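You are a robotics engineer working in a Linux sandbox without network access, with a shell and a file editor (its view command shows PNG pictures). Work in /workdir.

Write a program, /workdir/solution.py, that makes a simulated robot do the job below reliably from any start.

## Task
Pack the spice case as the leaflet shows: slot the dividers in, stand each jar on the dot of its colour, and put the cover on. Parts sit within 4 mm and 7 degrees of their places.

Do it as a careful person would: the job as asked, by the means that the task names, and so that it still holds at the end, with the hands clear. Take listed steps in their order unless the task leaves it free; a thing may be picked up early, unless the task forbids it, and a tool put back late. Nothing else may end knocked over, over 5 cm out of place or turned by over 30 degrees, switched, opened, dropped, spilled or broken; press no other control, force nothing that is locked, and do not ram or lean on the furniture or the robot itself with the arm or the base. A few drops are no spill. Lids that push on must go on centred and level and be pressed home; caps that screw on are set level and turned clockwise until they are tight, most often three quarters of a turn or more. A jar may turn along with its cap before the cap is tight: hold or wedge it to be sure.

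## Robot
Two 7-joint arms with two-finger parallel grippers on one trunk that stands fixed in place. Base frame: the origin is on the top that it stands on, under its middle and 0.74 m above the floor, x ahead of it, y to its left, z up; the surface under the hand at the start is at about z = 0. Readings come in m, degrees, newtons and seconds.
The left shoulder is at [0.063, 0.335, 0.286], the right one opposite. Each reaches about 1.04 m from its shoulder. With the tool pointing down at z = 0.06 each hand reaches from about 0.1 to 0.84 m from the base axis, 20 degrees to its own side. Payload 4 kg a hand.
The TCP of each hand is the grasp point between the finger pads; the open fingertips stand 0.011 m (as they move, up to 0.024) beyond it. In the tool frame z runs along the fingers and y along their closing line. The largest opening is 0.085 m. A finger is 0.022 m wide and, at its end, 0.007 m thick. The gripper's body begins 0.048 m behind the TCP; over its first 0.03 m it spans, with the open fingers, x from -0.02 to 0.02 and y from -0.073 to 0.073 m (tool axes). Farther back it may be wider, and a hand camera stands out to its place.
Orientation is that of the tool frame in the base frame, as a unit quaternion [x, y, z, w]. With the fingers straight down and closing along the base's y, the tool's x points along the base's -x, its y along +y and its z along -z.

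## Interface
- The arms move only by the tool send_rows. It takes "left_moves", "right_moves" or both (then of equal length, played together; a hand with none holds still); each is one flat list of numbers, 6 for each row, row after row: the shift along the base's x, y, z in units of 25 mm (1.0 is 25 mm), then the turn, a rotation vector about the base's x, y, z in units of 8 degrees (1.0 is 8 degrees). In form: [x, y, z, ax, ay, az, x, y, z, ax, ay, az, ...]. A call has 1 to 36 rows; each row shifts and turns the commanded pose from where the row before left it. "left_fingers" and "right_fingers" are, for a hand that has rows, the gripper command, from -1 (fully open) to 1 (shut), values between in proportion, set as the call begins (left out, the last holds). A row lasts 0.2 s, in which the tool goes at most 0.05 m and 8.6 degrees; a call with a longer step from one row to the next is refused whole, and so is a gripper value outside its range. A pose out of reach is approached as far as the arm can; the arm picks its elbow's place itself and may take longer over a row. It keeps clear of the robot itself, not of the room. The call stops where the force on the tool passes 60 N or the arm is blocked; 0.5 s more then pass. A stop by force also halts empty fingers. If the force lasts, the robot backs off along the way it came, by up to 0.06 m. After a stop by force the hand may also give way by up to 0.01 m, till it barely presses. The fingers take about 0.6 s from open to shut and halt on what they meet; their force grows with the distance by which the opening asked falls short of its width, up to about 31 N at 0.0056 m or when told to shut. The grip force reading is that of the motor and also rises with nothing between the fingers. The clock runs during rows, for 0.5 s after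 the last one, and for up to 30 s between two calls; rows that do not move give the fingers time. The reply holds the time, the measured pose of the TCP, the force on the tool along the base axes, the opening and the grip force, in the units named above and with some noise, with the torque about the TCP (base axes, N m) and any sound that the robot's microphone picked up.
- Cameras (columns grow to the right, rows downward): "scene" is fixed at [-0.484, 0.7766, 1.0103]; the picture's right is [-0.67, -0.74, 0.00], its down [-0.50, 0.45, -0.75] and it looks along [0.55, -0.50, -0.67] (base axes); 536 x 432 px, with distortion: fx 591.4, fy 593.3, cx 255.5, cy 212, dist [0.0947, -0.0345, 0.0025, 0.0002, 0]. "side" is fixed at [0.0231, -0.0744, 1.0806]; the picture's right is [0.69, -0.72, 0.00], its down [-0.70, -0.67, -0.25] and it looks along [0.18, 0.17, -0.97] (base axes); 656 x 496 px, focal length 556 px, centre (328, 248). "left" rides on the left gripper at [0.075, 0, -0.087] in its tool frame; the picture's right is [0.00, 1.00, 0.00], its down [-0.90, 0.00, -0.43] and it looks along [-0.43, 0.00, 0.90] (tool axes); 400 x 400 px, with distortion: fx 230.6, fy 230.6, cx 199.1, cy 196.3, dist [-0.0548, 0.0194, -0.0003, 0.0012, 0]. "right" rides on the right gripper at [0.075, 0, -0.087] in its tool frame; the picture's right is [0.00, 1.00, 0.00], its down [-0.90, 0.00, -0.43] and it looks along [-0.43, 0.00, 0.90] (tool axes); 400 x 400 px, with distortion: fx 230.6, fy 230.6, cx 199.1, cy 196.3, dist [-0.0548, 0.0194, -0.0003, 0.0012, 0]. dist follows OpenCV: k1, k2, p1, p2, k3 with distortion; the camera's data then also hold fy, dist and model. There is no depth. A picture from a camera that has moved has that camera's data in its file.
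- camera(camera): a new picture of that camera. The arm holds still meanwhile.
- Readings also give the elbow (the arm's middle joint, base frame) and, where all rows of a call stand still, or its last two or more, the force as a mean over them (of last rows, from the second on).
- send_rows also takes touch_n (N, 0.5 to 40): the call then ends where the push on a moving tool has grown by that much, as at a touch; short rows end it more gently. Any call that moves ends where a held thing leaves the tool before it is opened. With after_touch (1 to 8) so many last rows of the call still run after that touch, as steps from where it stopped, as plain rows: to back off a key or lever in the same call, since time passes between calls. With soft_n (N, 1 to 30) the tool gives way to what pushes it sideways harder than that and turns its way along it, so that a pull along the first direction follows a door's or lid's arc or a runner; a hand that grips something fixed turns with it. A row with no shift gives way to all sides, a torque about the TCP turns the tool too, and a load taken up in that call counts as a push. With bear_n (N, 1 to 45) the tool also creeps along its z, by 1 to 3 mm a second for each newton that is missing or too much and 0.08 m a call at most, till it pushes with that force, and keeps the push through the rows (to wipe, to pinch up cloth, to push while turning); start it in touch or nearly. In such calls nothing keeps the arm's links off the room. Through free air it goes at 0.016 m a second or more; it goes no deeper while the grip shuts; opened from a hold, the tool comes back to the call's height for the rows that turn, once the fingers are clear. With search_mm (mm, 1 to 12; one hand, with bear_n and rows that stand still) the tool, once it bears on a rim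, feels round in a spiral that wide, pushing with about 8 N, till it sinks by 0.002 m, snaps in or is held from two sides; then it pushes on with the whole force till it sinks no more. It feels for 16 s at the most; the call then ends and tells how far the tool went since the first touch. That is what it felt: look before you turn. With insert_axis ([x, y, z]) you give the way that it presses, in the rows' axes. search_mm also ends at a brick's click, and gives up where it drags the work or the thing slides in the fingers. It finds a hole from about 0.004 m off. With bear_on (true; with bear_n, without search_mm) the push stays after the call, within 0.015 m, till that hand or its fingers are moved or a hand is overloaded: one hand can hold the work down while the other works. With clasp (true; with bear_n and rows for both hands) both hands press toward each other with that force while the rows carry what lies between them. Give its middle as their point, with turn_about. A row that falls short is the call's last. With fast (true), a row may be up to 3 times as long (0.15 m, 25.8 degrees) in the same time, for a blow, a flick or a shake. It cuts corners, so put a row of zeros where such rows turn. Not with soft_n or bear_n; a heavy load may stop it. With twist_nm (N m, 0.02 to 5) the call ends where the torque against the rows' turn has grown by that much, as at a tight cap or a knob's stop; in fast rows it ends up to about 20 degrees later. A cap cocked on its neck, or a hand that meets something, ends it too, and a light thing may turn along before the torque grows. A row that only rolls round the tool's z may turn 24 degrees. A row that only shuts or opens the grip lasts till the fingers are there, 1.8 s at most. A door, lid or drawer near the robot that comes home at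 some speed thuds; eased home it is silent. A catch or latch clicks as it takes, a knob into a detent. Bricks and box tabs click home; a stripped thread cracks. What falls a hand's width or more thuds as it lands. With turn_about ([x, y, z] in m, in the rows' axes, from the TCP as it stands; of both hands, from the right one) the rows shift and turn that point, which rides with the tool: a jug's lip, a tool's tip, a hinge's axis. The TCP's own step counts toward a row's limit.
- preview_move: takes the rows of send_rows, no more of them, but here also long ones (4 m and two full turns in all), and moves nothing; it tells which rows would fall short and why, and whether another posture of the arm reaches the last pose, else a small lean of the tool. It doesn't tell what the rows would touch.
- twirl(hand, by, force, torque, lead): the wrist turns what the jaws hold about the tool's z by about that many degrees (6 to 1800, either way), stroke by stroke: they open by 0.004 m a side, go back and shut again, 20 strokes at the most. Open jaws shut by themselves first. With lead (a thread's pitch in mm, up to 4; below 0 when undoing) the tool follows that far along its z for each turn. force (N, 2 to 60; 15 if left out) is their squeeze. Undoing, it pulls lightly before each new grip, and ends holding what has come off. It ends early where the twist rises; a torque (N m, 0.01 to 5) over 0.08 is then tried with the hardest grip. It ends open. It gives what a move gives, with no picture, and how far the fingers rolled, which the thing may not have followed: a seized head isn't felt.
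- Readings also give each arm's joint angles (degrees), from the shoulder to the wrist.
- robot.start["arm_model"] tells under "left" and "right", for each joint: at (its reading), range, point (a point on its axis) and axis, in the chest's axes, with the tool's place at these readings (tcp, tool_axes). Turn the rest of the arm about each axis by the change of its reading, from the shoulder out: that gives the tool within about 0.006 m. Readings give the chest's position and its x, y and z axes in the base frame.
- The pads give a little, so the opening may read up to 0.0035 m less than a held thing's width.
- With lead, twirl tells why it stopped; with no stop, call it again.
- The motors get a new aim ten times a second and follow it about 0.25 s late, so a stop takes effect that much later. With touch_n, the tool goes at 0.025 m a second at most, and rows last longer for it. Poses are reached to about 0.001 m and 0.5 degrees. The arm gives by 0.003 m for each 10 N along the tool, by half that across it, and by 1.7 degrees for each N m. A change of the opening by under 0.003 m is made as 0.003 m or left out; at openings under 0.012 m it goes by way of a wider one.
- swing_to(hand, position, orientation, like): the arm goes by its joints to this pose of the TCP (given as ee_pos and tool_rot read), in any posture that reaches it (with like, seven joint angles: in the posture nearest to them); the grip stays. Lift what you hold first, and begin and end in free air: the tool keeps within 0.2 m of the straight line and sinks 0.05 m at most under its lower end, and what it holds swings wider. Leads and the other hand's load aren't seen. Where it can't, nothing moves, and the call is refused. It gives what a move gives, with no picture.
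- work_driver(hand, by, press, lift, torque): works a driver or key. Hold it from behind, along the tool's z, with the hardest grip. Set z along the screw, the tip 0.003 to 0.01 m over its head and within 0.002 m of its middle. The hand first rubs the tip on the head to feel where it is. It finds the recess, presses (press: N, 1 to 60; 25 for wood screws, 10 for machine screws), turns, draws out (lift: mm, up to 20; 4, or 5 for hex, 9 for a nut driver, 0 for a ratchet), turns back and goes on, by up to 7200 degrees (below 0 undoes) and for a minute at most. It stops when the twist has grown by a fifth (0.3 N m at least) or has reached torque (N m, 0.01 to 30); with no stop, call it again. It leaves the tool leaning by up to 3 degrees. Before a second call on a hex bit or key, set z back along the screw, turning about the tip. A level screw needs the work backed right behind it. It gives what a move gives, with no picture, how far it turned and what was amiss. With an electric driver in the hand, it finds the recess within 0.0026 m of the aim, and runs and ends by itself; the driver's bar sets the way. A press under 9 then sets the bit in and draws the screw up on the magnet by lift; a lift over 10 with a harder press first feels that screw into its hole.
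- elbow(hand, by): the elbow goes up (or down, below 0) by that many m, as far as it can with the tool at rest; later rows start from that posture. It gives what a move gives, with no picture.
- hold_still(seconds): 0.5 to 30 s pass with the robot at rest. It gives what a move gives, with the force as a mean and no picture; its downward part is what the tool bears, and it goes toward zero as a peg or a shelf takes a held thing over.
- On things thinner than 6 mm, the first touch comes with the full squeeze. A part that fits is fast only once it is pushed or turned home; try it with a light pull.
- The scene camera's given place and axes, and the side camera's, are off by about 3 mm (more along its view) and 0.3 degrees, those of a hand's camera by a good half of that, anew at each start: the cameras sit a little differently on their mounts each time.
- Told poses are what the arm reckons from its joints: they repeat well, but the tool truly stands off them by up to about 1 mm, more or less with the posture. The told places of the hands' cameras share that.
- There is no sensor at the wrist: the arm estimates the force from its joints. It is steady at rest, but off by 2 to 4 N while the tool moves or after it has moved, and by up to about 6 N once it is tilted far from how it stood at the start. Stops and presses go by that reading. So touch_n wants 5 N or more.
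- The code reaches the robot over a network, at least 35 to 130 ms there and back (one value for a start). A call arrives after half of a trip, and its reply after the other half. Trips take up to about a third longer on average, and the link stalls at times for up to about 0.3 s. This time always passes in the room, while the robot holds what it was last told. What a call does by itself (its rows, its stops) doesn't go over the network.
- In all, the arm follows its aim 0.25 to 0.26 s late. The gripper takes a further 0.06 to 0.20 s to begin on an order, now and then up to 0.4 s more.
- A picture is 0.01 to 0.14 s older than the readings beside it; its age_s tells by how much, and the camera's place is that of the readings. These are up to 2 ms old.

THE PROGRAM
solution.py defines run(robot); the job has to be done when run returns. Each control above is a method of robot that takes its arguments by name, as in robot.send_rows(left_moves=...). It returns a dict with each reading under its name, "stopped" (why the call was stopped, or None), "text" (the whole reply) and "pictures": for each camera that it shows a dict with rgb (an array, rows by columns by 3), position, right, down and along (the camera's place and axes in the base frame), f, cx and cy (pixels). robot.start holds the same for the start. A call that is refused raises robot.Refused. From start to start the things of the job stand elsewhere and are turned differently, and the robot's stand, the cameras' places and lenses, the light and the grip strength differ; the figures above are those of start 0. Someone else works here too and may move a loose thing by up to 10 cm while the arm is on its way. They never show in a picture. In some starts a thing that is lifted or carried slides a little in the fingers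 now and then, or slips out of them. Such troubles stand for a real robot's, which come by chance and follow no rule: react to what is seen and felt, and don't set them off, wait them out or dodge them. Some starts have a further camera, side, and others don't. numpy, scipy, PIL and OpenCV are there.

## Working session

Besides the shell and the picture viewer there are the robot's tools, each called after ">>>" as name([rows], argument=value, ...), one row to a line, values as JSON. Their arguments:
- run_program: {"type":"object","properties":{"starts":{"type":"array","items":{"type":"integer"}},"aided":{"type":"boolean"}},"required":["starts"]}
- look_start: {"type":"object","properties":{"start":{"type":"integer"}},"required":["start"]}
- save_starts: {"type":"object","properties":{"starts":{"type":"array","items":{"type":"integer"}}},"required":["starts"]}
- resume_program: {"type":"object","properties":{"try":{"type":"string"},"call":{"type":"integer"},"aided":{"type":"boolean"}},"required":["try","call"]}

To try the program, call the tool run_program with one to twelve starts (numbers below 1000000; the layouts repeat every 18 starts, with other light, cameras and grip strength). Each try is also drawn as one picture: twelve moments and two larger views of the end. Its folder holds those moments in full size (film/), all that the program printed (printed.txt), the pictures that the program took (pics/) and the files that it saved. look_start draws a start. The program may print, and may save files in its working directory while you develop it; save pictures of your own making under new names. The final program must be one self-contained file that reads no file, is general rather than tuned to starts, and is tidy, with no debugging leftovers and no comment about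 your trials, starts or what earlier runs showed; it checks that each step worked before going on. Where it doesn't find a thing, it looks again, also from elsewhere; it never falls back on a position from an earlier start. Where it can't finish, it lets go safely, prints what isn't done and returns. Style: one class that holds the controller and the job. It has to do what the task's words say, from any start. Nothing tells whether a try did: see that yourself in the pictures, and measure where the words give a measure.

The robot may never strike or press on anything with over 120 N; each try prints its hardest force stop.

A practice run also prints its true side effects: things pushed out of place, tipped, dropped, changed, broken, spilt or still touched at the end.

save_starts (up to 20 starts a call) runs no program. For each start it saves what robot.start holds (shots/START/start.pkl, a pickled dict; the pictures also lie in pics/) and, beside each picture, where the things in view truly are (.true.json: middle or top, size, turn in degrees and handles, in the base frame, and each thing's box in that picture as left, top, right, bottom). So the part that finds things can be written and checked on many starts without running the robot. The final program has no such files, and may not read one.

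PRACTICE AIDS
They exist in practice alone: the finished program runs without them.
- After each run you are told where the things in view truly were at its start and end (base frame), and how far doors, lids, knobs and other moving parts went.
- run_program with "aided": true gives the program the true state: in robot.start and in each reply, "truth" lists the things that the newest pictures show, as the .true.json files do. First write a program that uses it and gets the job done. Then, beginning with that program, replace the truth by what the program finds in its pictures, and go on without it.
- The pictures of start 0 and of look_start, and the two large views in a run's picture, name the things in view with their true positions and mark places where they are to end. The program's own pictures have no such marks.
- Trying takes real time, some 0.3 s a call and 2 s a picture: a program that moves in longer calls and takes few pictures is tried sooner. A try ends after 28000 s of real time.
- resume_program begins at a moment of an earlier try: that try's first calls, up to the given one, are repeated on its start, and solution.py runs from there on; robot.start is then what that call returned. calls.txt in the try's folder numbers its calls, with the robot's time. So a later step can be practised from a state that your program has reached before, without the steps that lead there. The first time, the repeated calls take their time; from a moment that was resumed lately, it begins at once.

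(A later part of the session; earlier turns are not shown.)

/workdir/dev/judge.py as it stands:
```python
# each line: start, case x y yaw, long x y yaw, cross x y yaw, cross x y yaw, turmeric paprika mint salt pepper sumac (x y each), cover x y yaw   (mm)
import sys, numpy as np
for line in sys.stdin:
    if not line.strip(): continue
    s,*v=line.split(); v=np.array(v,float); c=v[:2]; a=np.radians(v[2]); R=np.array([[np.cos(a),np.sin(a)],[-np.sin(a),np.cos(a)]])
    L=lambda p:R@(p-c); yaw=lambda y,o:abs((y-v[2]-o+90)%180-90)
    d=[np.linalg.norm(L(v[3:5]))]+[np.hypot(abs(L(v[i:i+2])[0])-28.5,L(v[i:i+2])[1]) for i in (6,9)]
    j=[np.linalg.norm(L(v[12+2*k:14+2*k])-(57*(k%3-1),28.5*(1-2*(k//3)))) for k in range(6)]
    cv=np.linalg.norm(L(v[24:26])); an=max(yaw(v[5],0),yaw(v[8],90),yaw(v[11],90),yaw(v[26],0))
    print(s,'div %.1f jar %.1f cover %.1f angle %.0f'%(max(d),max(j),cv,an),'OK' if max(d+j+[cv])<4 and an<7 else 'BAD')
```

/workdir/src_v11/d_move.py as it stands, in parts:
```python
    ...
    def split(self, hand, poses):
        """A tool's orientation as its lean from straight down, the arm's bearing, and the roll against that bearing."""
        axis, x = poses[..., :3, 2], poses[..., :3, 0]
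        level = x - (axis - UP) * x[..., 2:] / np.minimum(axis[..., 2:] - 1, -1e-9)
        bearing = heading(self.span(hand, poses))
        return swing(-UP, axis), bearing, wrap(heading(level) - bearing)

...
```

>>> run_program(starts=[9000,9001,9002,9003,9004,9005])

```text
start 9000: the program ran to its end; ended at 625 s after 419 calls; force stops 0; side effects: none; picture: runs/046_start9000/film.png
truly, at the start (base frame, m): spice case middle [0.323, 0.063, 0.025], turned 121.0 degrees; long divider middle [0.307, 0.373, 0.031], turned -90.0 degrees; cross divider middle [0.237, 0.44, 0.031], turned -90.0 degrees; cross divider middle [0.238, 0.304, 0.031], turned -90.0 degrees; turmeric jar middle [0.184, -0.273, 0.04], turned 110.0 degrees; paprika jar middle [0.399, -0.159, 0.044], turned 17.0 degrees; mint jar middle [0.111, -0.008, 0.035], turned -18.0 degrees; salt jar middle [0.45, -0.242, 0.044], turned -73.0 degrees; pepper jar middle [0.24, -0.15, 0.044], turned 3.0 degrees; sumac jar middle [0.32, -0.121, 0.044], turned -180.0 degrees; spice case cover middle [0.472, 0.391, 0.047], turned 0.0 degrees; divider board middle [0.342, 0.373, 0.013], turned -90.0 degrees; spice case leaflet middle [0.605, 0.07, 0.133], turned -90.0 degrees; jar board middle [0.345, -0.22, 0.005], turned -90.0 degrees; teal t-shirt middle [0.364, 0.654, 0.04], its own corners (two of the hem, then the upper outer ends) [[0.424, 0.68, 0.005], [0.373, 0.633, 0.005], [0.257, 0.666, 0.005], [0.339, 0.694, 0.005]], the middle of its top edge [0.348, 0.673, 0.083], 17% lying open; clothes basket middle [0.345, 0.642, 0.045], turned -90.0 degrees
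truly, at the end (base frame, m): spice case middle [0.323, 0.064, 0.025], turned 121.0 degrees; long divider middle [0.323, 0.064, 0.026], turned 121.0 degrees; cross divider middle [0.308, 0.089, 0.026], turned -149.0 degrees; cross divider middle [0.338, 0.04, 0.026], turned -149.0 degrees; turmeric jar middle [0.327, 0.001, 0.039], turned 112.0 degrees; paprika jar middle [0.298, 0.05, 0.039], turned 48.0 degrees; mint jar middle [0.269, 0.098, 0.039], turned -17.0 degrees; salt jar middle [0.377, 0.029, 0.039], turned -42.0 degrees; pepper jar middle [0.347, 0.079, 0.039], turned 4.0 degrees; sumac jar middle [0.318, 0.127, 0.039], turned -164.0 degrees; spice case cover middle [0.322, 0.063, 0.065], turned -59.0 degrees; divider board middle [0.342, 0.373, 0.013], turned -90.0 degrees; jar board middle [0.345, -0.22, 0.005], turned -90.0 degrees; teal t-shirt middle [0.364, 0.654, 0.04], its own corners (two of the hem, then the upper outer ends) [[0.424, 0.68, 0.005], [0.373, 0.633, 0.005], [0.257, 0.666, 0.005], [0.339, 0.694, 0.005]], the middle of its top edge [0.348, 0.673, 0.083], 17% lying open; clothes basket middle [0.345, 0.642, 0.045], turned -90.0 degrees; spice case leaflet middle [0.605, 0.07, 0.133], turned -90.0 degrees
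The case is packed.

start 9001: the program ran to its end; ended at 758 s after 477 calls; force stops 0; side effects: none; picture: runs/046_start9001/film.png
truly, at the start (base frame, m): spice case middle [0.347, -0.073, 0.025], turned -119.0 degrees; long divider middle [0.306, 0.225, 0.031], turned -91.0 degrees; cross divider middle [0.238, 0.294, 0.031], turned -91.0 degrees; cross divider middle [0.235, 0.158, 0.031], turned -91.0 degrees; turmeric jar middle [0.139, -0.151, 0.035], turned 105.0 degrees; paprika jar middle [0.27, -0.314, 0.044], turned 51.0 degrees; mint jar middle [0.374, -0.571, 0.035], turned 136.0 degrees; salt jar middle [0.161, -0.518, 0.035], turned -169.0 degrees; pepper jar middle [0.345, -0.467, 0.044], turned -12.0 degrees; sumac jar middle [0.154, -0.448, 0.025], turned 96.0 degrees; spice case cover middle [0.454, 0.233, 0.047], turned -175.0 degrees; spice case leaflet middle [0.605, -0.08, 0.133], turned -90.0 degrees; jar board middle [0.345, -0.37, 0.005], turned -90.0 degrees
truly, at the end (base frame, m): spice case middle [0.348, -0.072, 0.025], turned -119.0 degrees; long divider middle [0.348, -0.073, 0.026], turned -119.0 degrees; cross divider middle [0.334, -0.097, 0.026], turned 151.0 degrees; cross divider middle [0.362, -0.047, 0.026], turned -29.0 degrees; turmeric jar middle [0.401, -0.036, 0.039], turned 76.0 degrees; paprika jar middle [0.372, -0.086, 0.039], turned 97.0 degrees; mint jar middle [0.345, -0.135, 0.039], turned -148.0 degrees; salt jar middle [0.35, -0.008, 0.039], turned -49.0 degrees; pepper jar middle [0.323, -0.058, 0.039], turned 49.0 degrees; sumac jar middle [0.295, -0.109, 0.039], turned 18.0 degrees; spice case cover middle [0.348, -0.072, 0.065], turned 61.0 degrees; jar board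 middle [0.345, -0.37, 0.005], turned -90.0 degrees; teal t-shirt middle [0.364, 0.504, 0.04], its own corners (two of the hem, then the upper outer ends) [[0.424, 0.53, 0.005], [0.373, 0.483, 0.005], [0.257, 0.516, 0.005], [0.339, 0.544, 0.005]], the middle of its top edge [0.348, 0.523, 0.083], 17% lying open; clothes basket middle [0.345, 0.492, 0.045], turned -90.0 degrees; divider board middle [0.341, 0.224, 0.013], turned -91.0 degrees; spice case leaflet middle [0.605, -0.08, 0.133], turned -90.0 degrees
The case is packed.

start 9002: the program ran to its end; ended at 641 s after 425 calls; force stops 0; side effects: none; picture: runs/046_start9002/film.png
truly, at the start (base frame, m): spice case middle [0.354, -0.023, 0.025], turned -32.0 degrees; long divider middle [0.289, 0.28, 0.031], turned -91.0 degrees; cross divider middle [0.221, 0.349, 0.031], turned -91.0 degrees; cross divider middle [0.218, 0.213, 0.031], turned -91.0 degrees; turmeric jar middle [0.269, -0.448, 0.044], turned -103.0 degrees; paprika jar middle [0.357, -0.217, 0.044], turned -63.0 degrees; mint jar middle [0.175, -0.21, 0.04], turned -104.0 degrees; salt jar middle [0.433, -0.434, 0.044], turned -38.0 degrees; pepper jar middle [0.21, -0.376, 0.044], turned -168.0 degrees; sumac jar middle [0.455, -0.197, 0.044], turned 81.0 degrees; spice case cover middle [0.411, 0.293, 0.047], turned 11.0 degrees; spice case leaflet middle [0.605, -0.03, 0.133], turned -90.0 degrees; jar board middle [0.343, -0.321, 0.005], turned -87.0 degrees; divider board middle [0.324, 0.279, 0.013], turned -91.0 degrees
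truly, at the end (base frame, m): spice case middle [0.354, -0.022, 0.025], turned -32.0 degrees; long divider middle [0.354, -0.022, 0.026], turned 148.0 degrees; cross divider middle [0.33, -0.007, 0.026], turned -122.0 degrees; cross divider middle [0.378, -0.038, 0.026], turned -122.0 degrees; turmeric jar middle [0.32, 0.032, 0.039], turned -15.0 degrees; paprika jar middle [0.369, 0.002, 0.039], turned -36.0 degrees; mint jar middle [0.417, -0.029, 0.039], turned -141.0 degrees; salt jar middle [0.291, -0.015, 0.039], turned 19.0 degrees; pepper jar middle [0.339, -0.046, 0.039], turned -110.0 degrees; sumac jar middle [0.387, -0.077, 0.039], turned 78.0 degrees; spice case cover middle [0.355, -0.022, 0.065], turned -32.0 degrees; jar board middle [0.343, -0.321, 0.005], turned -87.0 degrees; divider board middle [0.324, 0.279, 0.013], turned -91.0 degrees; teal t-shirt middle [0.364, 0.554, 0.04], its own corners (two of the hem, then the upper outer ends) [[0.424, 0.58, 0.005], [0.373, 0.533, 0.005], [0.257, 0.566, 0.005], [0.339, 0.594, 0.005]], the middle of its top edge [0.348, 0.573, 0.083], 17% lying open; clothes basket middle [0.345, 0.542, 0.045], turned -90.0 degrees
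The case is packed.

start 9003: the program ran to its end; ended at 579 s after 380 calls; force stops 0; side effects: none; picture: runs/046_start9003/film.png
truly, at the start (base frame, m): spice case middle [0.335, -0.084, 0.025], turned 166.0 degrees; long divider middle [0.31, 0.21, 0.031], turned -90.0 degrees; cross divider middle [0.24, 0.278, 0.031], turned -90.0 degrees; cross divider middle [0.24, 0.142, 0.031], turned -90.0 degrees; turmeric jar middle [0.291, -0.533, 0.04], turned -35.0 degrees; paprika jar middle [0.269, -0.26, 0.044], turned -86.0 degrees; mint jar middle [0.06, -0.15, 0.035], turned -23.0 degrees; salt jar middle [0.471, -0.452, 0.044], turned -102.0 degrees; pepper jar middle [0.34, -0.286, 0.044], turned 110.0 degrees; sumac jar middle [0.218, -0.382, 0.044], turned -143.0 degrees; spice case cover middle [0.462, 0.28, 0.047], turned 13.0 degrees; spice case leaflet middle [0.605, -0.08, 0.133], turned -90.0 degrees; jar board middle [0.341, -0.377, 0.005], turned -88.0 degrees; divider board middle [0.345, 0.21, 0.013], turned -90.0 degrees
truly, at the end (base frame, m): spice case middle [0.335, -0.085, 0.025], turned 166.0 degrees; long divider middle [0.335, -0.084, 0.026], turned 166.0 degrees; cross divider middle [0.308, -0.077, 0.026], turned -103.0 degrees; cross divider middle [0.363, -0.092, 0.026], turned -103.0 degrees; turmeric jar middle [0.384, -0.125, 0.039], turned 55.0 degrees; paprika jar middle [0.329, -0.113, 0.039], turned -85.0 degrees; mint jar middle [0.273, -0.099, 0.039], turned -82.0 degrees; salt jar middle [0.397, -0.071, 0.039], turned -40.0 degrees; pepper jar middle [0.341, -0.057, 0.039], turned 143.0 degrees; sumac jar middle [0.286, -0.044, 0.039], turned -66.0 degrees; spice case cover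 middle [0.336, -0.085, 0.065], turned -14.0 degrees; jar board middle [0.341, -0.377, 0.005], turned -88.0 degrees; teal t-shirt middle [0.364, 0.504, 0.04], its own corners (two of the hem, then the upper outer ends) [[0.424, 0.53, 0.005], [0.373, 0.483, 0.005], [0.257, 0.516, 0.005], [0.339, 0.544, 0.005]], the middle of its top edge [0.348, 0.523, 0.083], 17% lying open; clothes basket middle [0.345, 0.492, 0.045], turned -90.0 degrees; divider board middle [0.345, 0.21, 0.013], turned -90.0 degrees; spice case leaflet middle [0.605, -0.08, 0.133], turned -90.0 degrees
The case is packed.

start 9004: the program ran to its end; ended at 712 s after 464 calls; force stops 0; side effects: none; picture: runs/046_start9004/film.png
truly, at the start (base frame, m): spice case middle [0.36, -0.1, 0.025], turned -95.0 degrees; long divider middle [0.308, 0.217, 0.031], turned -87.0 degrees; cross divider middle [0.235, 0.282, 0.031], turned -87.0 degrees; cross divider middle [0.241, 0.146, 0.031], turned -87.0 degrees; turmeric jar middle [0.298, -0.483, 0.044], turned 24.0 degrees; paprika jar middle [0.196, -0.401, 0.044], turned -11.0 degrees; mint jar middle [0.438, -0.564, 0.039], turned -135.0 degrees; salt jar middle [0.118, -0.176, 0.035], turned 131.0 degrees; pepper jar middle [0.342, -0.304, 0.044], turned 176.0 degrees; sumac jar middle [0.583, -0.376, 0.035], turned 48.0 degrees; spice case cover middle [0.487, 0.263, 0.046], turned 4.0 degrees; spice case leaflet middle [0.605, -0.08, 0.133], turned -90.0 degrees; jar board middle [0.332, -0.389, 0.005], turned -97.0 degrees; divider board middle [0.343, 0.219, 0.013], turned -87.0 degrees
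truly, at the end (base frame, m): spice case middle [0.363, -0.099, 0.025], turned -95.0 degrees; long divider middle [0.363, -0.099, 0.026], turned -95.0 degrees; cross divider middle [0.366, -0.071, 0.026], turned 175.0 degrees; cross divider middle [0.361, -0.127, 0.026], turned 175.0 degrees; turmeric jar middle [0.397, -0.044, 0.039], turned 94.0 degrees; paprika jar middle [0.391, -0.1, 0.039], turned 29.0 degrees; salt jar middle [0.34, -0.039, 0.039], turned 111.0 degrees; pepper jar middle [0.335, -0.096, 0.039], turned -143.0 degrees; sumac jar middle [0.33, -0.153, 0.039], turned 103.0 degrees; spice case cover middle [0.363, -0.099, 0.065], turned -95.0 degrees; teal t-shirt middle [0.364, 0.504, 0.04], its own corners (two of the hem, then the upper outer ends) [[0.424, 0.53, 0.005], [0.373, 0.483, 0.005], [0.257, 0.516, 0.005], [0.339, 0.544, 0.005]], the middle of its top edge [0.348, 0.523, 0.083], 17% lying open; jar board middle [0.332, -0.389, 0.005], turned -97.0 degrees; clothes basket middle [0.345, 0.492, 0.045], turned -90.0 degrees; divider board middle [0.342, 0.219, 0.013], turned -87.0 degrees; spice case leaflet middle [0.605, -0.08, 0.133], turned -90.0 degrees
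The case is packed.

start 9005: the program ran to its end; ended at 633 s after 439 calls; force stops 0; side effects: none; picture: runs/046_start9005/film.png
truly, at the start (base frame, m): spice case middle [0.356, 0.125, 0.025], turned -43.0 degrees; long divider middle [0.312, 0.415, 0.031], turned -90.0 degrees; cross divider middle [0.242, 0.484, 0.031], turned -90.0 degrees; cross divider middle [0.241, 0.348, 0.031], turned -90.0 degrees; turmeric jar middle [0.337, -0.271, 0.044], turned 104.0 degrees; paprika jar middle [0.43, -0.379, 0.035], turned -137.0 degrees; mint jar middle [0.268, -0.136, 0.044], turned -157.0 degrees; salt jar middle [0.405, -0.132, 0.044], turned -133.0 degrees; pepper jar middle [0.062, -0.182, 0.035], turned -9.0 degrees; sumac jar middle [0.513, -0.208, 0.035], turned 117.0 degrees; spice case cover middle [0.415, 0.414, 0.047], turned -90.0 degrees; spice case leaflet middle [0.605, 0.12, 0.133], turned -90.0 degrees; divider board middle [0.347, 0.415, 0.013], turned -90.0 degrees; jar board middle [0.341, -0.196, 0.005], turned -90.0 degrees; teal t-shirt middle [0.364, 0.704, 0.04], its own corners (two of the hem, then the upper outer ends) [[0.424, 0.73, 0.005], [0.373, 0.683, 0.005], [0.257, 0.716, 0.005], [0.339, 0.744, 0.005]], the middle of its top edge [0.348, 0.723, 0.083], 17% lying open; clothes basket middle [0.345, 0.692, 0.045], turned -90.0 degrees
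truly, at the end (base frame, m): spice case middle [0.358, 0.126, 0.025], turned -43.0 degrees; long divider middle [0.358, 0.126, 0.026], turned 137.0 degrees; cross divider middle [0.337, 0.146, 0.026], turned -134.0 degrees; cross divider middle [0.38, 0.107, 0.026], turned -134.0 degrees; turmeric jar middle [0.335, 0.187, 0.039], turned 150.0 degrees; paprika jar middle [0.378, 0.148, 0.039], turned -91.0 degrees; mint jar middle [0.419, 0.108, 0.039], turned -141.0 degrees; salt jar middle [0.297, 0.145, 0.039], turned -102.0 degrees; pepper jar middle [0.339, 0.104, 0.039], turned -83.0 degrees; sumac jar middle [0.379, 0.065, 0.039], turned 148.0 degrees; spice case cover middle [0.358, 0.126, 0.065], turned 136.0 degrees; divider board middle [0.346, 0.415, 0.013], turned -91.0 degrees; jar board middle [0.341, -0.196, 0.005], turned -90.0 degrees; spice case leaflet middle [0.605, 0.12, 0.133], turned -90.0 degrees; clothes basket middle [0.345, 0.692, 0.045], turned -90.0 degrees; teal t-shirt middle [0.364, 0.704, 0.04], its own corners (two of the hem, then the upper outer ends) [[0.424, 0.73, 0.005], [0.373, 0.683, 0.005], [0.257, 0.716, 0.005], [0.339, 0.744, 0.005]], the middle of its top edge [0.348, 0.723, 0.083], 17% lying open
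The case is packed.
```

```bash
cd /workdir; python dev/judge.py <<'E'
9000 323 64 121 323 64 121 308 89 -149 338 40 -149 327 1 298 50 269 98 377 29 347 79 318 127 322 63 -59
9001 348 -72 -119 348 -73 -119 334 -97 151 362 -47 -29 401 -36 372 -86 345 -135 350 -8 323 -58 295 -109 348 -72 61
9002 354 -22 -32 354 -22 148 330 -7 -122 378 -38 -122 320 32 369 2 417 -29 291 -15 339 -46 387 -77 355 -22 -32
9003 335 -85 166 335 -84 166 308 -77 -103 363 -92 -103 384 -125 329 -113 273 -99 397 -71 341 -57 286 -44 336 -85 -14
9004 363 -99 -95 363 -99 -95 366 -71 175 361 -127 175 397 -44 391 -100 nan nan 340 -39 335 -96 330 -153 363 -99 -95
9005 358 126 -43 358 126 137 337 146 -134 380 107 -134 335 187 378 148 419 108 297 145 339 104 379 65 358 126 136
E
for r in runs/046_*; do echo $r $(grep -c hold_still $r/calls.txt); done; ls runs/046_start9004/pics | tail -12
```

```text
9000 div 0.7 jar 1.1 cover 1.4 angle 0 OK
9001 div 1.0 jar 1.1 cover 0.0 angle 0 OK
9002 div 0.9 jar 1.1 cover 1.0 angle 0 OK
9003 div 1.3 jar 1.6 cover 1.0 angle 1 OK
9004 div 0.6 jar 1.5 cover 0.0 angle 0 OK
9005 div 1.2 jar 1.8 cover 0.0 angle 1 OK
runs/046_start9000 0
runs/046_start9001 0
runs/046_start9002 0
runs/046_start9003 0
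runs/046_start9004 1
runs/046_start9005 0
494_left.json
494_left.png
495_right.json
495_right.png
497_left.json
497_left.png
498_right.json
498_right.png
502_left.json
502_left.png
503_right.json
503_right.png
```

View /workdir/runs/046_start9004/film.png

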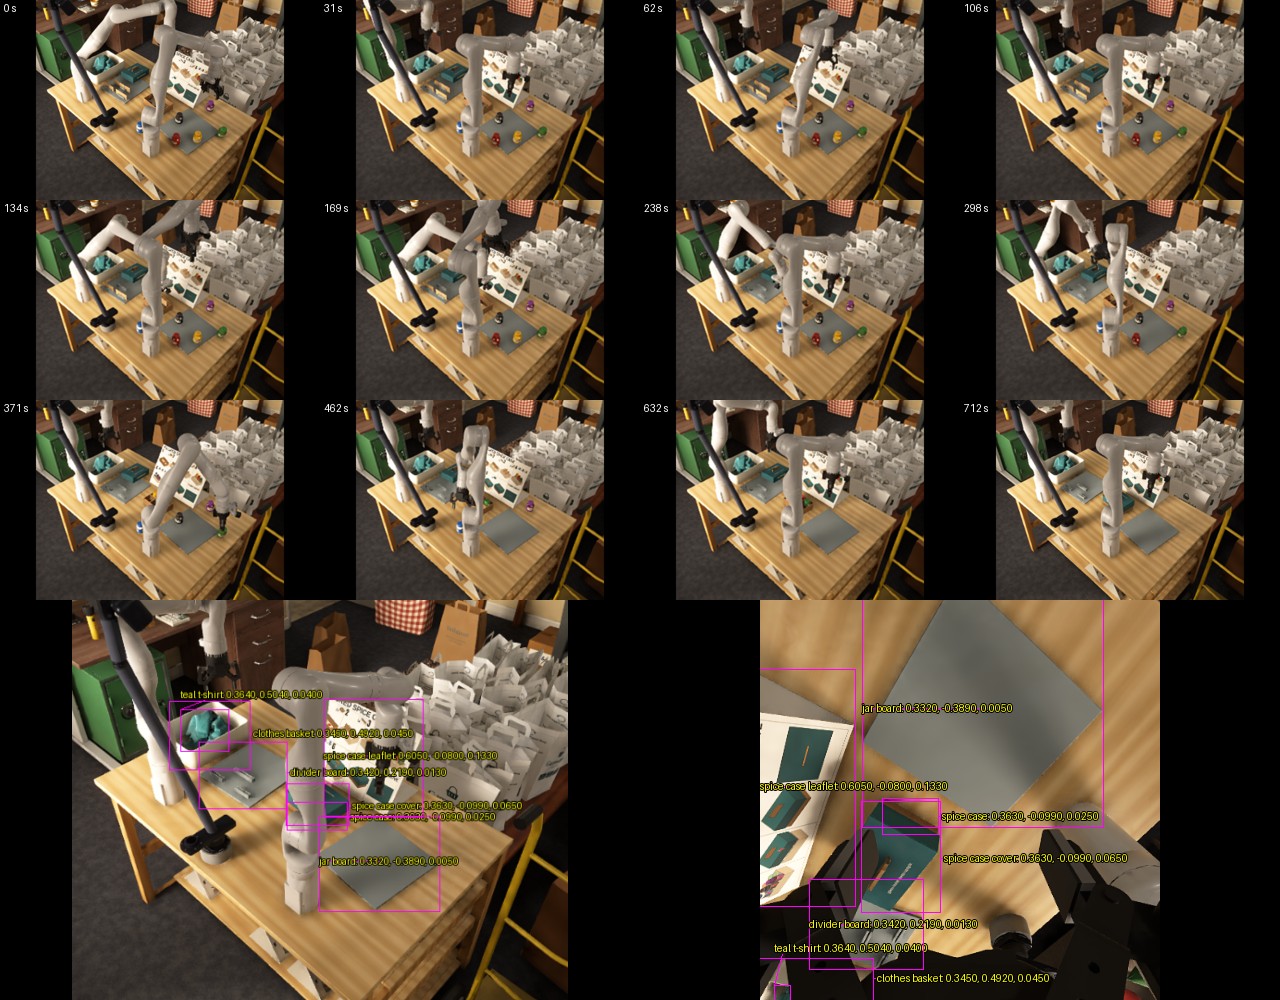

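```bash
cd /workdir; ls runs/046_start9004/pics/*.png | tail -22 | xargs -n1 basename | tr '\n' ' '; grep -n hold_still runs/046_start9004/calls.txt | cut -c1-100; python - <<'E'
from PIL import Image
import glob
f=sorted(glob.glob('/workdir/runs/046_start9004/pics/*.png'))[-16:-4]
W=Image.new('RGB',(1600,1200))
for i,x in enumerate(f): W.paste(Image.open(x).resize((400,400)),(i%4*400,i//4*400))
W.save('/workdir/view/c9004.png'); print([x.split('/')[-1] for x in f])
E
```

```text
430_left.png 432_left.png 434_left.png 436_left.png 440_right.png 443_right.png 445_right.png 447_right.png 450_right.png 456_left.png 459_left.png 464_left.png 468_left.png 470_left.png 490_left.png 491_right.png 494_left.png 495_right.png 497_left.png 498_right.png 502_left.png 503_right.png 377:377 571.3 s hold_still
['445_right.png', '447_right.png', '450_right.png', '456_left.png', '459_left.png', '464_left.png', '468_left.png', '470_left.png', '490_left.png', '491_right.png', '494_left.png', '495_right.png']
```

View /workdir/view/c9004.png

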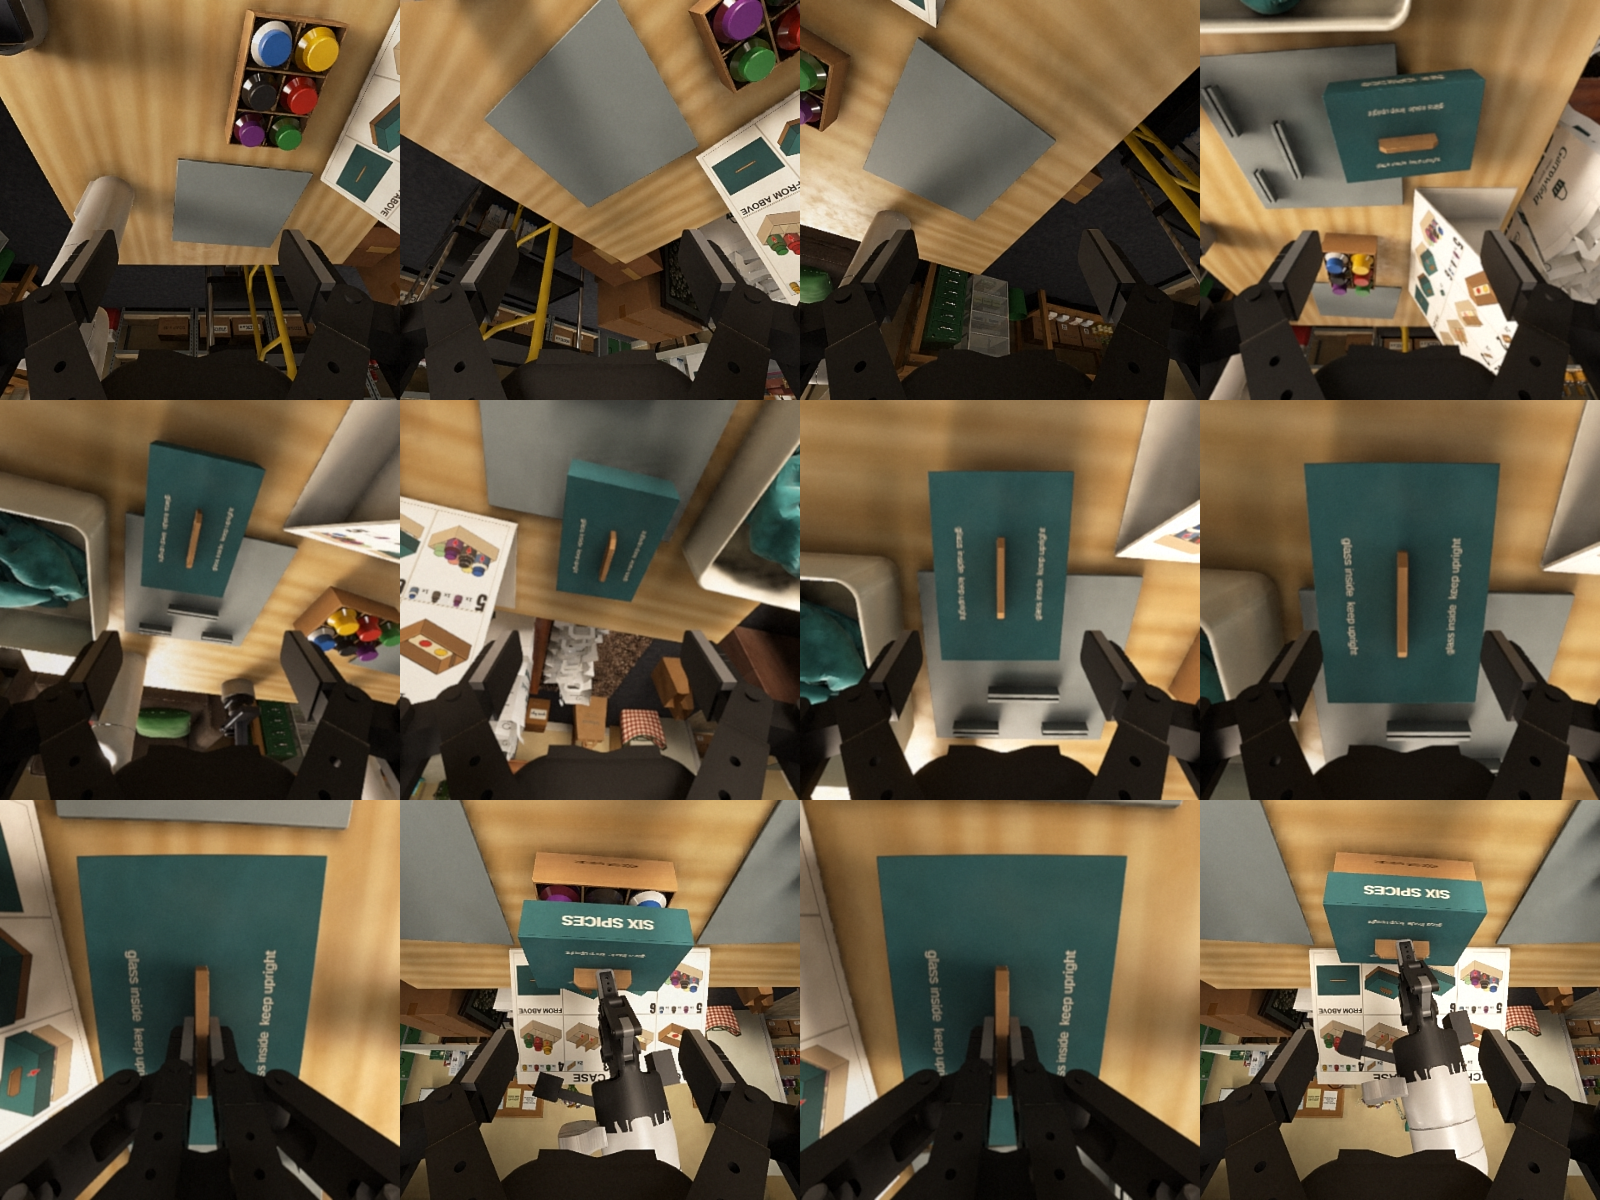

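```bash
cd /workdir; sed -n 362,382p runs/046_start9004/calls.txt | cut -c1-110; python - <<'E'
from PIL import Image
import glob,os
f=sorted(glob.glob('/workdir/runs/046_start9004/pics/*.png'))
f=[x for x in f if 385<=int(os.path.basename(x)[:3])<=425]
print([os.path.basename(x) for x in f])
W=Image.new('RGB',(1500,300*((len(f)+4)//5)))
for i,x in enumerate(f): W.paste(Image.open(x).resize((300,300)),(i%5*300,i//5*300))
W.save('/workdir/view/d9004.png')
E
```

```text
362 549.7 s preview_move
363 552.1 s send_rows
364 552.2 s camera
365 554.3 s send_rows
366 554.4 s camera
367 556.2 s send_rows
368 557.4 s send_rows
369 558.4 s send_rows
370 559.4 s send_rows
371 561.4 s send_rows
372 562.3 s send_rows
373 563.3 s send_rows
374 564.5 s send_rows
375 566.5 s send_rows
376 567.7 s send_rows
377 571.3 s hold_still
378 572.5 s send_rows
379 573.9 s send_rows
380 576.5 s send_rows
381 579.6 s send_rows
382 582.6 s send_rows
['388_right.png', '389_left.png', '394_right.png', '395_left.png', '400_right.png', '401_left.png', '407_left.png', '409_left.png']
```

>>> run_program(starts=[9006,9007,9008,9009,9010,9011])

```text
start 9006: the program ran to its end; ended at 625 s after 422 calls; force stops 0; side effects: none; picture: runs/047_start9006/film.png
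truly, at the start (base frame, m): spice case middle [0.378, 0.054, 0.025], turned -153.0 degrees; long divider middle [0.312, 0.305, 0.031], turned -88.0 degrees; cross divider middle [0.24, 0.37, 0.031], turned -88.0 degrees; cross divider middle [0.245, 0.234, 0.031], turned -88.0 degrees; turmeric jar middle [0.324, -0.408, 0.04], turned -75.0 degrees; paprika jar middle [0.386, -0.09, 0.039], turned -153.0 degrees; mint jar middle [0.274, -0.066, 0.025], turned 10.0 degrees; salt jar middle [0.437, -0.22, 0.044], turned -80.0 degrees; pepper jar middle [0.497, -0.292, 0.039], turned -47.0 degrees; sumac jar middle [0.199, -0.059, 0.035], turned -17.0 degrees; spice case cover middle [0.496, 0.359, 0.046], turned 154.0 degrees; spice case leaflet middle [0.605, 0.02, 0.133], turned -90.0 degrees; divider board middle [0.347, 0.306, 0.013], turned -88.0 degrees; jar board middle [0.33, -0.254, 0.005], turned -86.0 degrees
truly, at the end (base frame, m): spice case middle [0.378, 0.054, 0.025], turned -153.0 degrees; long divider middle [0.379, 0.054, 0.026], turned -153.0 degrees; cross divider middle [0.354, 0.041, 0.026], turned -62.0 degrees; cross divider middle [0.404, 0.067, 0.026], turned -63.0 degrees; turmeric jar middle [0.443, 0.055, 0.039], turned -3.0 degrees; paprika jar middle [0.391, 0.028, 0.039], turned -110.0 degrees; mint jar middle [0.341, 0.002, 0.039], turned 17.0 degrees; salt jar middle [0.416, 0.106, 0.039], turned -38.0 degrees; pepper jar middle [0.364, 0.078, 0.039], turned -6.0 degrees; sumac jar middle [0.315, 0.053, 0.039], turned -19.0 degrees; spice case cover middle [0.379, 0.053, 0.065], turned 27.0 degrees; divider board middle [0.344, 0.306, 0.013], turned -88.0 degrees; jar board middle [0.33, -0.254, 0.005], turned -86.0 degrees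; teal t-shirt middle [0.364, 0.604, 0.04], its own corners (two of the hem, then the upper outer ends) [[0.424, 0.63, 0.005], [0.373, 0.583, 0.005], [0.257, 0.616, 0.005], [0.339, 0.644, 0.005]], the middle of its top edge [0.348, 0.623, 0.083], 17% lying open; clothes basket middle [0.345, 0.592, 0.045], turned -90.0 degrees
The case is packed.

start 9007: the program ran to its end; ended at 905 s after 548 calls; force stops 0; side effects: none; picture: runs/047_start9007/film.png
truly, at the start (base frame, m): spice case middle [0.371, 0.054, 0.025], turned 86.0 degrees; long divider middle [0.305, 0.315, 0.031], turned -95.0 degrees; cross divider middle [0.242, 0.389, 0.031], turned -95.0 degrees; cross divider middle [0.23, 0.254, 0.031], turned -95.0 degrees; turmeric jar middle [0.417, -0.157, 0.044], turned 91.0 degrees; paprika jar middle [0.196, -0.04, 0.035], turned 170.0 degrees; mint jar middle [0.253, -0.226, 0.044], turned -22.0 degrees; salt jar middle [0.557, -0.443, 0.035], turned 73.0 degrees; pepper jar middle [0.188, -0.304, 0.04], turned 107.0 degrees; sumac jar middle [0.258, -0.475, 0.035], turned 77.0 degrees; spice case cover middle [0.453, 0.328, 0.047], turned 170.0 degrees; divider board middle [0.34, 0.312, 0.013], turned -95.0 degrees; spice case leaflet middle [0.605, 0.02, 0.133], turned -90.0 degrees; jar board middle [0.345, -0.27, 0.005], turned -90.0 degrees
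truly, at the end (base frame, m): spice case middle [0.373, 0.054, 0.025], turned 85.0 degrees; long divider middle [0.373, 0.054, 0.026], turned -95.0 degrees; cross divider middle [0.375, 0.082, 0.026], turned 176.0 degrees; cross divider middle [0.371, 0.026, 0.026], turned -5.0 degrees; turmeric jar middle [0.339, -0.001, 0.039], turned 86.0 degrees; paprika jar middle [0.343, 0.056, 0.039], turned 151.0 degrees; mint jar middle [0.349, 0.113, 0.039], turned 18.0 degrees; salt jar middle [0.394, -0.005, 0.039], turned 128.0 degrees; pepper jar middle [0.402, 0.051, 0.039], turned -107.0 degrees; sumac jar middle [0.406, 0.108, 0.039], turned -168.0 degrees; spice case cover middle [0.373, 0.053, 0.065], turned 86.0 degrees; divider board middle [0.339, 0.312, 0.013], turned -95.0 degrees; jar board middle [0.345, -0.27, 0.005], turned -90.0 degrees; teal t-shirt middle [0.364, 0.604, 0.04], its own corners (two of the hem, then the upper outer ends) [[0.424, 0.63, 0.005], [0.373, 0.583, 0.005], [0.257, 0.616, 0.005], [0.339, 0.644, 0.005]], the middle of its top edge [0.348, 0.623, 0.083], 17% lying open; clothes basket middle [0.345, 0.592, 0.045], turned -90.0 degrees
The case is packed.

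start 9008: the program ran to its end; ended at 704 s after 457 calls; force stops 0; side effects: none; picture: runs/047_start9008/film.png
truly, at the start (base frame, m): spice case middle [0.328, -0.068, 0.025], turned 127.0 degrees; long divider middle [0.309, 0.222, 0.031], turned -93.0 degrees; cross divider middle [0.243, 0.294, 0.031], turned -93.0 degrees; cross divider middle [0.236, 0.158, 0.031], turned -93.0 degrees; turmeric jar middle [0.234, -0.465, 0.044], turned 93.0 degrees; paprika jar middle [0.392, -0.471, 0.044], turned 99.0 degrees; mint jar middle [0.103, -0.182, 0.035], turned -133.0 degrees; salt jar middle [0.242, -0.309, 0.044], turned 101.0 degrees; pepper jar middle [0.337, -0.231, 0.04], turned 174.0 degrees; sumac jar middle [0.138, -0.482, 0.039], turned -33.0 degrees; spice case cover middle [0.46, 0.266, 0.047], turned 2.0 degrees; spice case leaflet middle [0.605, -0.08, 0.133], turned -90.0 degrees; jar board middle [0.293, -0.392, 0.005], turned -83.0 degrees; divider board middle [0.344, 0.22, 0.013], turned -93.0 degrees
truly, at the end (base frame, m): spice case middle [0.328, -0.068, 0.025], turned 127.0 degrees; long divider middle [0.328, -0.068, 0.026], turned -53.0 degrees; cross divider middle [0.345, -0.091, 0.026], turned -143.0 degrees; cross divider middle [0.311, -0.045, 0.026], turned -143.0 degrees; turmeric jar middle [0.338, -0.131, 0.039], turned 162.0 degrees; paprika jar middle [0.305, -0.085, 0.039], turned 167.0 degrees; mint jar middle [0.271, -0.04, 0.039], turned -111.0 degrees; salt jar middle [0.384, -0.097, 0.039], turned 123.0 degrees; pepper jar middle [0.351, -0.051, 0.039], turned -150.0 degrees; sumac jar middle [0.316, -0.005, 0.039], turned 20.0 degrees; spice case cover middle [0.327,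 -0.068, 0.065], turned -53.0 degrees; teal t-shirt middle [0.363, 0.504, 0.04], its own corners (two of the hem, then the upper outer ends) [[0.424, 0.53, 0.005], [0.373, 0.483, 0.005], [0.257, 0.516, 0.005], [0.339, 0.544, 0.005]], the middle of its top edge [0.348, 0.523, 0.083], 17% lying open; clothes basket middle [0.345, 0.492, 0.045], turned -90.0 degrees; jar board middle [0.293, -0.392, 0.005], turned -83.0 degrees; divider board middle [0.343, 0.221, 0.013], turned -93.0 degrees; spice case leaflet middle [0.605, -0.08, 0.133], turned -90.0 degrees
The case is packed.

start 9009: the program ran to its end; ended at 700 s after 472 calls; force stops 0; side effects: none; picture: runs/047_start9009/film.png
truly, at the start (base frame, m): spice case middle [0.336, -0.085, 0.025], turned 27.0 degrees; long divider middle [0.31, 0.21, 0.031], turned -90.0 degrees; cross divider middle [0.24, 0.278, 0.031], turned -90.0 degrees; cross divider middle [0.24, 0.142, 0.031], turned -90.0 degrees; turmeric jar middle [0.217, -0.576, 0.035], turned -23.0 degrees; paprika jar middle [0.43, -0.32, 0.044], turned -24.0 degrees; mint jar middle [0.351, -0.27, 0.044], turned 123.0 degrees; salt jar middle [0.48, -0.524, 0.04], turned -20.0 degrees; pepper jar middle [0.039, -0.177, 0.035], turned 162.0 degrees; sumac jar middle [0.154, -0.475, 0.025], turned 84.0 degrees; spice case cover middle [0.428, 0.278, 0.047], turned -175.0 degrees; spice case leaflet middle [0.604, -0.056, 0.133], turned -89.0 degrees; jar board middle [0.345, -0.37, 0.005], turned -90.0 degrees; divider board middle [0.345, 0.21, 0.013], turned -90.0 degrees
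truly, at the end (base frame, m): spice case middle [0.337, -0.085, 0.025], turned 27.0 degrees; long divider middle [0.337, -0.085, 0.026], turned -153.0 degrees; cross divider middle [0.362, -0.072, 0.026], turned -63.0 degrees; cross divider middle [0.312, -0.098, 0.026], turned -63.0 degrees; turmeric jar middle [0.275, -0.085, 0.039], turned 109.0 degrees; paprika jar middle [0.324, -0.059, 0.039], turned 17.0 degrees; mint jar middle [0.374, -0.033, 0.039], turned 150.0 degrees; salt jar middle [0.297, -0.134, 0.039], turned 51.0 degrees; pepper jar middle [0.349, -0.11, 0.039], turned 114.0 degrees; sumac jar middle [0.399, -0.084, 0.039], turned 113.0 degrees; spice case cover middle [0.337, -0.086, 0.065], turned -153.0 degrees; jar board middle [0.345, -0.37, 0.005], turned -90.0 degrees; teal t-shirt middle [0.364, 0.504, 0.04], its own corners (two of the hem, then the upper outer ends) [[0.424, 0.53, 0.005], [0.373, 0.483, 0.005], [0.257, 0.516, 0.005], [0.339, 0.544, 0.005]], the middle of its top edge [0.348, 0.523, 0.083], 17% lying open; clothes basket middle [0.345, 0.492, 0.045], turned -90.0 degrees; divider board middle [0.344, 0.21, 0.013], turned -90.0 degrees; spice case leaflet middle [0.604, -0.056, 0.133], turned -89.0 degrees
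The case is packed.

start 9010: the program ran to its end; ended at 573 s after 396 calls; force stops 0; side effects: none; picture: runs/047_start9010/film.png
truly, at the start (base frame, m): spice case middle [0.297, -0.005, 0.025], turned 165.0 degrees; long divider middle [0.308, 0.311, 0.031], turned -94.0 degrees; cross divider middle [0.243, 0.384, 0.031], turned -94.0 degrees; cross divider middle [0.233, 0.248, 0.031], turned -94.0 degrees; turmeric jar middle [0.375, -0.437, 0.035], turned -77.0 degrees; paprika jar middle [0.239, -0.453, 0.035], turned -48.0 degrees; mint jar middle [0.444, 0.091, 0.035], turned -2.0 degrees; salt jar middle [0.124, -0.053, 0.035], turned -47.0 degrees; pepper jar middle [0.091, 0.094, 0.035], turned 156.0 degrees; sumac jar middle [0.258, -0.195, 0.044], turned 151.0 degrees; spice case cover middle [0.411, 0.303, 0.047], turned -94.0 degrees; spice case leaflet middle [0.605, 0.02, 0.133], turned -90.0 degrees; divider board middle [0.343, 0.308, 0.013], turned -94.0 degrees; jar board middle [0.329, -0.26, 0.005], turned -90.0 degrees; teal t-shirt middle [0.364, 0.604, 0.04], its own corners (two of the hem, then the upper outer ends) [[0.424, 0.63, 0.005], [0.373, 0.583, 0.005], [0.257, 0.616, 0.005], [0.339, 0.644, 0.005]], the middle of its top edge [0.348, 0.623, 0.083], 17% lying open; clothes basket middle [0.345, 0.592, 0.045], turned -90.0 degrees
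truly, at the end (base frame, m): spice case middle [0.297, -0.006, 0.025], turned 165.0 degrees; long divider middle [0.298, -0.006, 0.026], turned 165.0 degrees; cross divider middle [0.27, 0.001, 0.026], turned -105.0 degrees; cross divider middle [0.325, -0.013, 0.026], turned -105.0 degrees; turmeric jar middle [0.345, -0.049, 0.039], turned -17.0 degrees; paprika jar middle [0.289, -0.034, 0.039], turned -2.0 degrees; mint jar middle [0.234, -0.018, 0.039], turned -32.0 degrees; salt jar middle [0.359, 0.007, 0.039], turned -62.0 degrees; pepper jar middle [0.304, 0.023, 0.039], turned 170.0 degrees; sumac jar middle [0.25, 0.037, 0.039], turned -179.0 degrees; spice case cover middle [0.297, -0.006, 0.065], turned 164.0 degrees; divider board middle [0.342, 0.308, 0.013], turned -94.0 degrees; jar board middle [0.329, -0.26, 0.005], turned -90.0 degrees; teal t-shirt middle [0.364, 0.604, 0.04], its own corners (two of the hem, then the upper outer ends) [[0.424, 0.63, 0.005], [0.373, 0.583, 0.005], [0.257, 0.616, 0.005], [0.339, 0.644, 0.005]], the middle of its top edge [0.348, 0.623, 0.083], 17% lying open; clothes basket middle [0.345, 0.592, 0.045], turned -90.0 degrees
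The case is packed.

start 9011: the program ran to its end; ended at 754 s after 492 calls; force stops 0; side effects: none; picture: runs/047_start9011/film.png
truly, at the start (base frame, m): spice case middle [0.297, 0.177, 0.025], turned 7.0 degrees; long divider middle [0.285, 0.408, 0.031], turned -87.0 degrees; cross divider middle [0.212, 0.472, 0.031], turned -87.0 degrees; cross divider middle [0.22, 0.336, 0.031], turned -87.0 degrees; turmeric jar middle [0.399, -0.297, 0.044], turned 102.0 degrees; paprika jar middle [0.477, -0.211, 0.044], turned 8.0 degrees; mint jar middle [0.316, -0.39, 0.035], turned -55.0 degrees; salt jar middle [0.255, -0.06, 0.044], turned 24.0 degrees; pepper jar middle [0.369, -0.043, 0.044], turned -133.0 degrees; sumac jar middle [0.351, 0.04, 0.035], turned 162.0 degrees; spice case cover middle [0.477, 0.451, 0.045], turned 92.0 degrees; spice case leaflet middle [0.601, 0.111, 0.133], turned -89.0 degrees; jar board middle [0.345, -0.17, 0.005], turned -90.0 degrees; divider board middle [0.32, 0.41, 0.013], turned -87.0 degrees
truly, at the end (base frame, m): spice case middle [0.297, 0.177, 0.025], turned 7.0 degrees; long divider middle [0.297, 0.177, 0.026], turned -173.0 degrees; cross divider middle [0.325, 0.181, 0.026], turned -83.0 degrees; cross divider middle [0.269, 0.173, 0.026], turned -83.0 degrees; turmeric jar middle [0.236, 0.198, 0.039], turned 170.0 degrees; paprika jar middle [0.293, 0.206, 0.039], turned 60.0 degrees; mint jar middle [0.35, 0.212, 0.039], turned -3.0 degrees; salt jar middle [0.244, 0.141, 0.039], turned 31.0 degrees; sumac jar middle [0.357, 0.157, 0.039], turned 170.0 degrees; spice case cover middle [0.298, 0.177, 0.065], turned 8.0 degrees; divider board middle [0.319, 0.41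, 0.013], turned -87.0 degrees; jar board middle [0.345, -0.17, 0.005], turned -90.0 degrees; spice case leaflet middle [0.601, 0.111, 0.133], turned -89.0 degrees; clothes basket middle [0.345, 0.692, 0.045], turned -90.0 degrees; teal t-shirt middle [0.363, 0.704, 0.04], its own corners (two of the hem, then the upper outer ends) [[0.424, 0.73, 0.005], [0.373, 0.683, 0.005], [0.257, 0.716, 0.005], [0.339, 0.744, 0.005]], the middle of its top edge [0.348, 0.723, 0.083], 17% lying open
The case is packed.
```

```bash
cd /workdir; python dev/judge.py <<'E'
9006 378 54 -153 379 54 -153 354 41 -62 404 67 -63 443 55 391 28 341 2 416 106 364 78 315 53 379 53 27
9007 373 54 85 373 54 -95 375 82 176 371 26 -5 339 -1 343 56 349 113 394 -5 402 51 406 108 373 53 86
9008 328 -68 127 328 -68 -53 345 -91 -143 311 -45 -143 338 -131 305 -85 271 -40 384 -97 351 -51 316 -5 327 -68 -53
9009 337 -85 27 337 -85 -153 362 -72 -63 312 -98 -63 275 -85 324 -59 374 -33 297 -134 349 -110 399 -84 337 -86 -153
9010 297 -6 165 298 -6 165 270 1 -105 325 -13 -105 345 -49 289 -34 234 -18 359 7 304 23 250 37 297 -6 164
9011 297 177 7 297 177 -173 325 181 -83 269 173 -83 236 198 293 206 350 212 244 141 nan nan 357 157 298 177 8
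E
for r in runs/047_*; do echo $r $(grep hold_still $r/calls.txt | tr '\n' ';'); done; python - <<'E'
from PIL import Image
import glob,os
def sheet(fs,out,n=5,s=300):
    W=Image.new('RGB',(n*s,s*((len(fs)+n-1)//n)))
    for i,x in enumerate(fs): W.paste(Image.open(x).resize((s,s)),(i%n*s,i//n*s))
    W.save(out); print([os.path.basename(x) for x in fs])
f=sorted(glob.glob('/workdir/runs/046_start9004/pics/*.png'))
print([os.path.basename(x) for x in f if 380<=int(os.path.basename(x)[:3])<=436])
f=sorted(glob.glob('/workdir/runs/047_start9011/pics/*.png'))
sheet(f[-20:-5],'/workdir/view/c9011.png')
E
```

```text
9006 div 1.4 jar 1.8 cover 1.4 angle 1 OK
9007 div 0.6 jar 2.4 cover 1.0 angle 1 OK
9008 div 0.3 jar 1.6 cover 1.0 angle 0 OK
9009 div 0.4 jar 3.1 cover 1.0 angle 0 OK
9010 div 1.0 jar 1.5 cover 0.0 angle 1 OK
9011 div 0.6 jar 1.3 cover 1.0 angle 1 OK
runs/047_start9006
runs/047_start9007 240 417.4 s hold_still;
runs/047_start9008 206 325.8 s hold_still;
runs/047_start9009
runs/047_start9010
runs/047_start9011
['388_right.png', '389_left.png', '394_right.png', '395_left.png', '400_right.png', '401_left.png', '407_left.png', '409_left.png', '427_left.png', '430_left.png', '432_left.png', '434_left.png', '436_left.png']
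['462_left.png', '464_left.png', '469_right.png', '475_right.png', '478_right.png', '481_right.png', '486_right.png', '494_left.png', '497_left.png', '501_left.png', '504_left.png', '506_left.png', '522_left.png', '523_right.png', '528_left.png']
```

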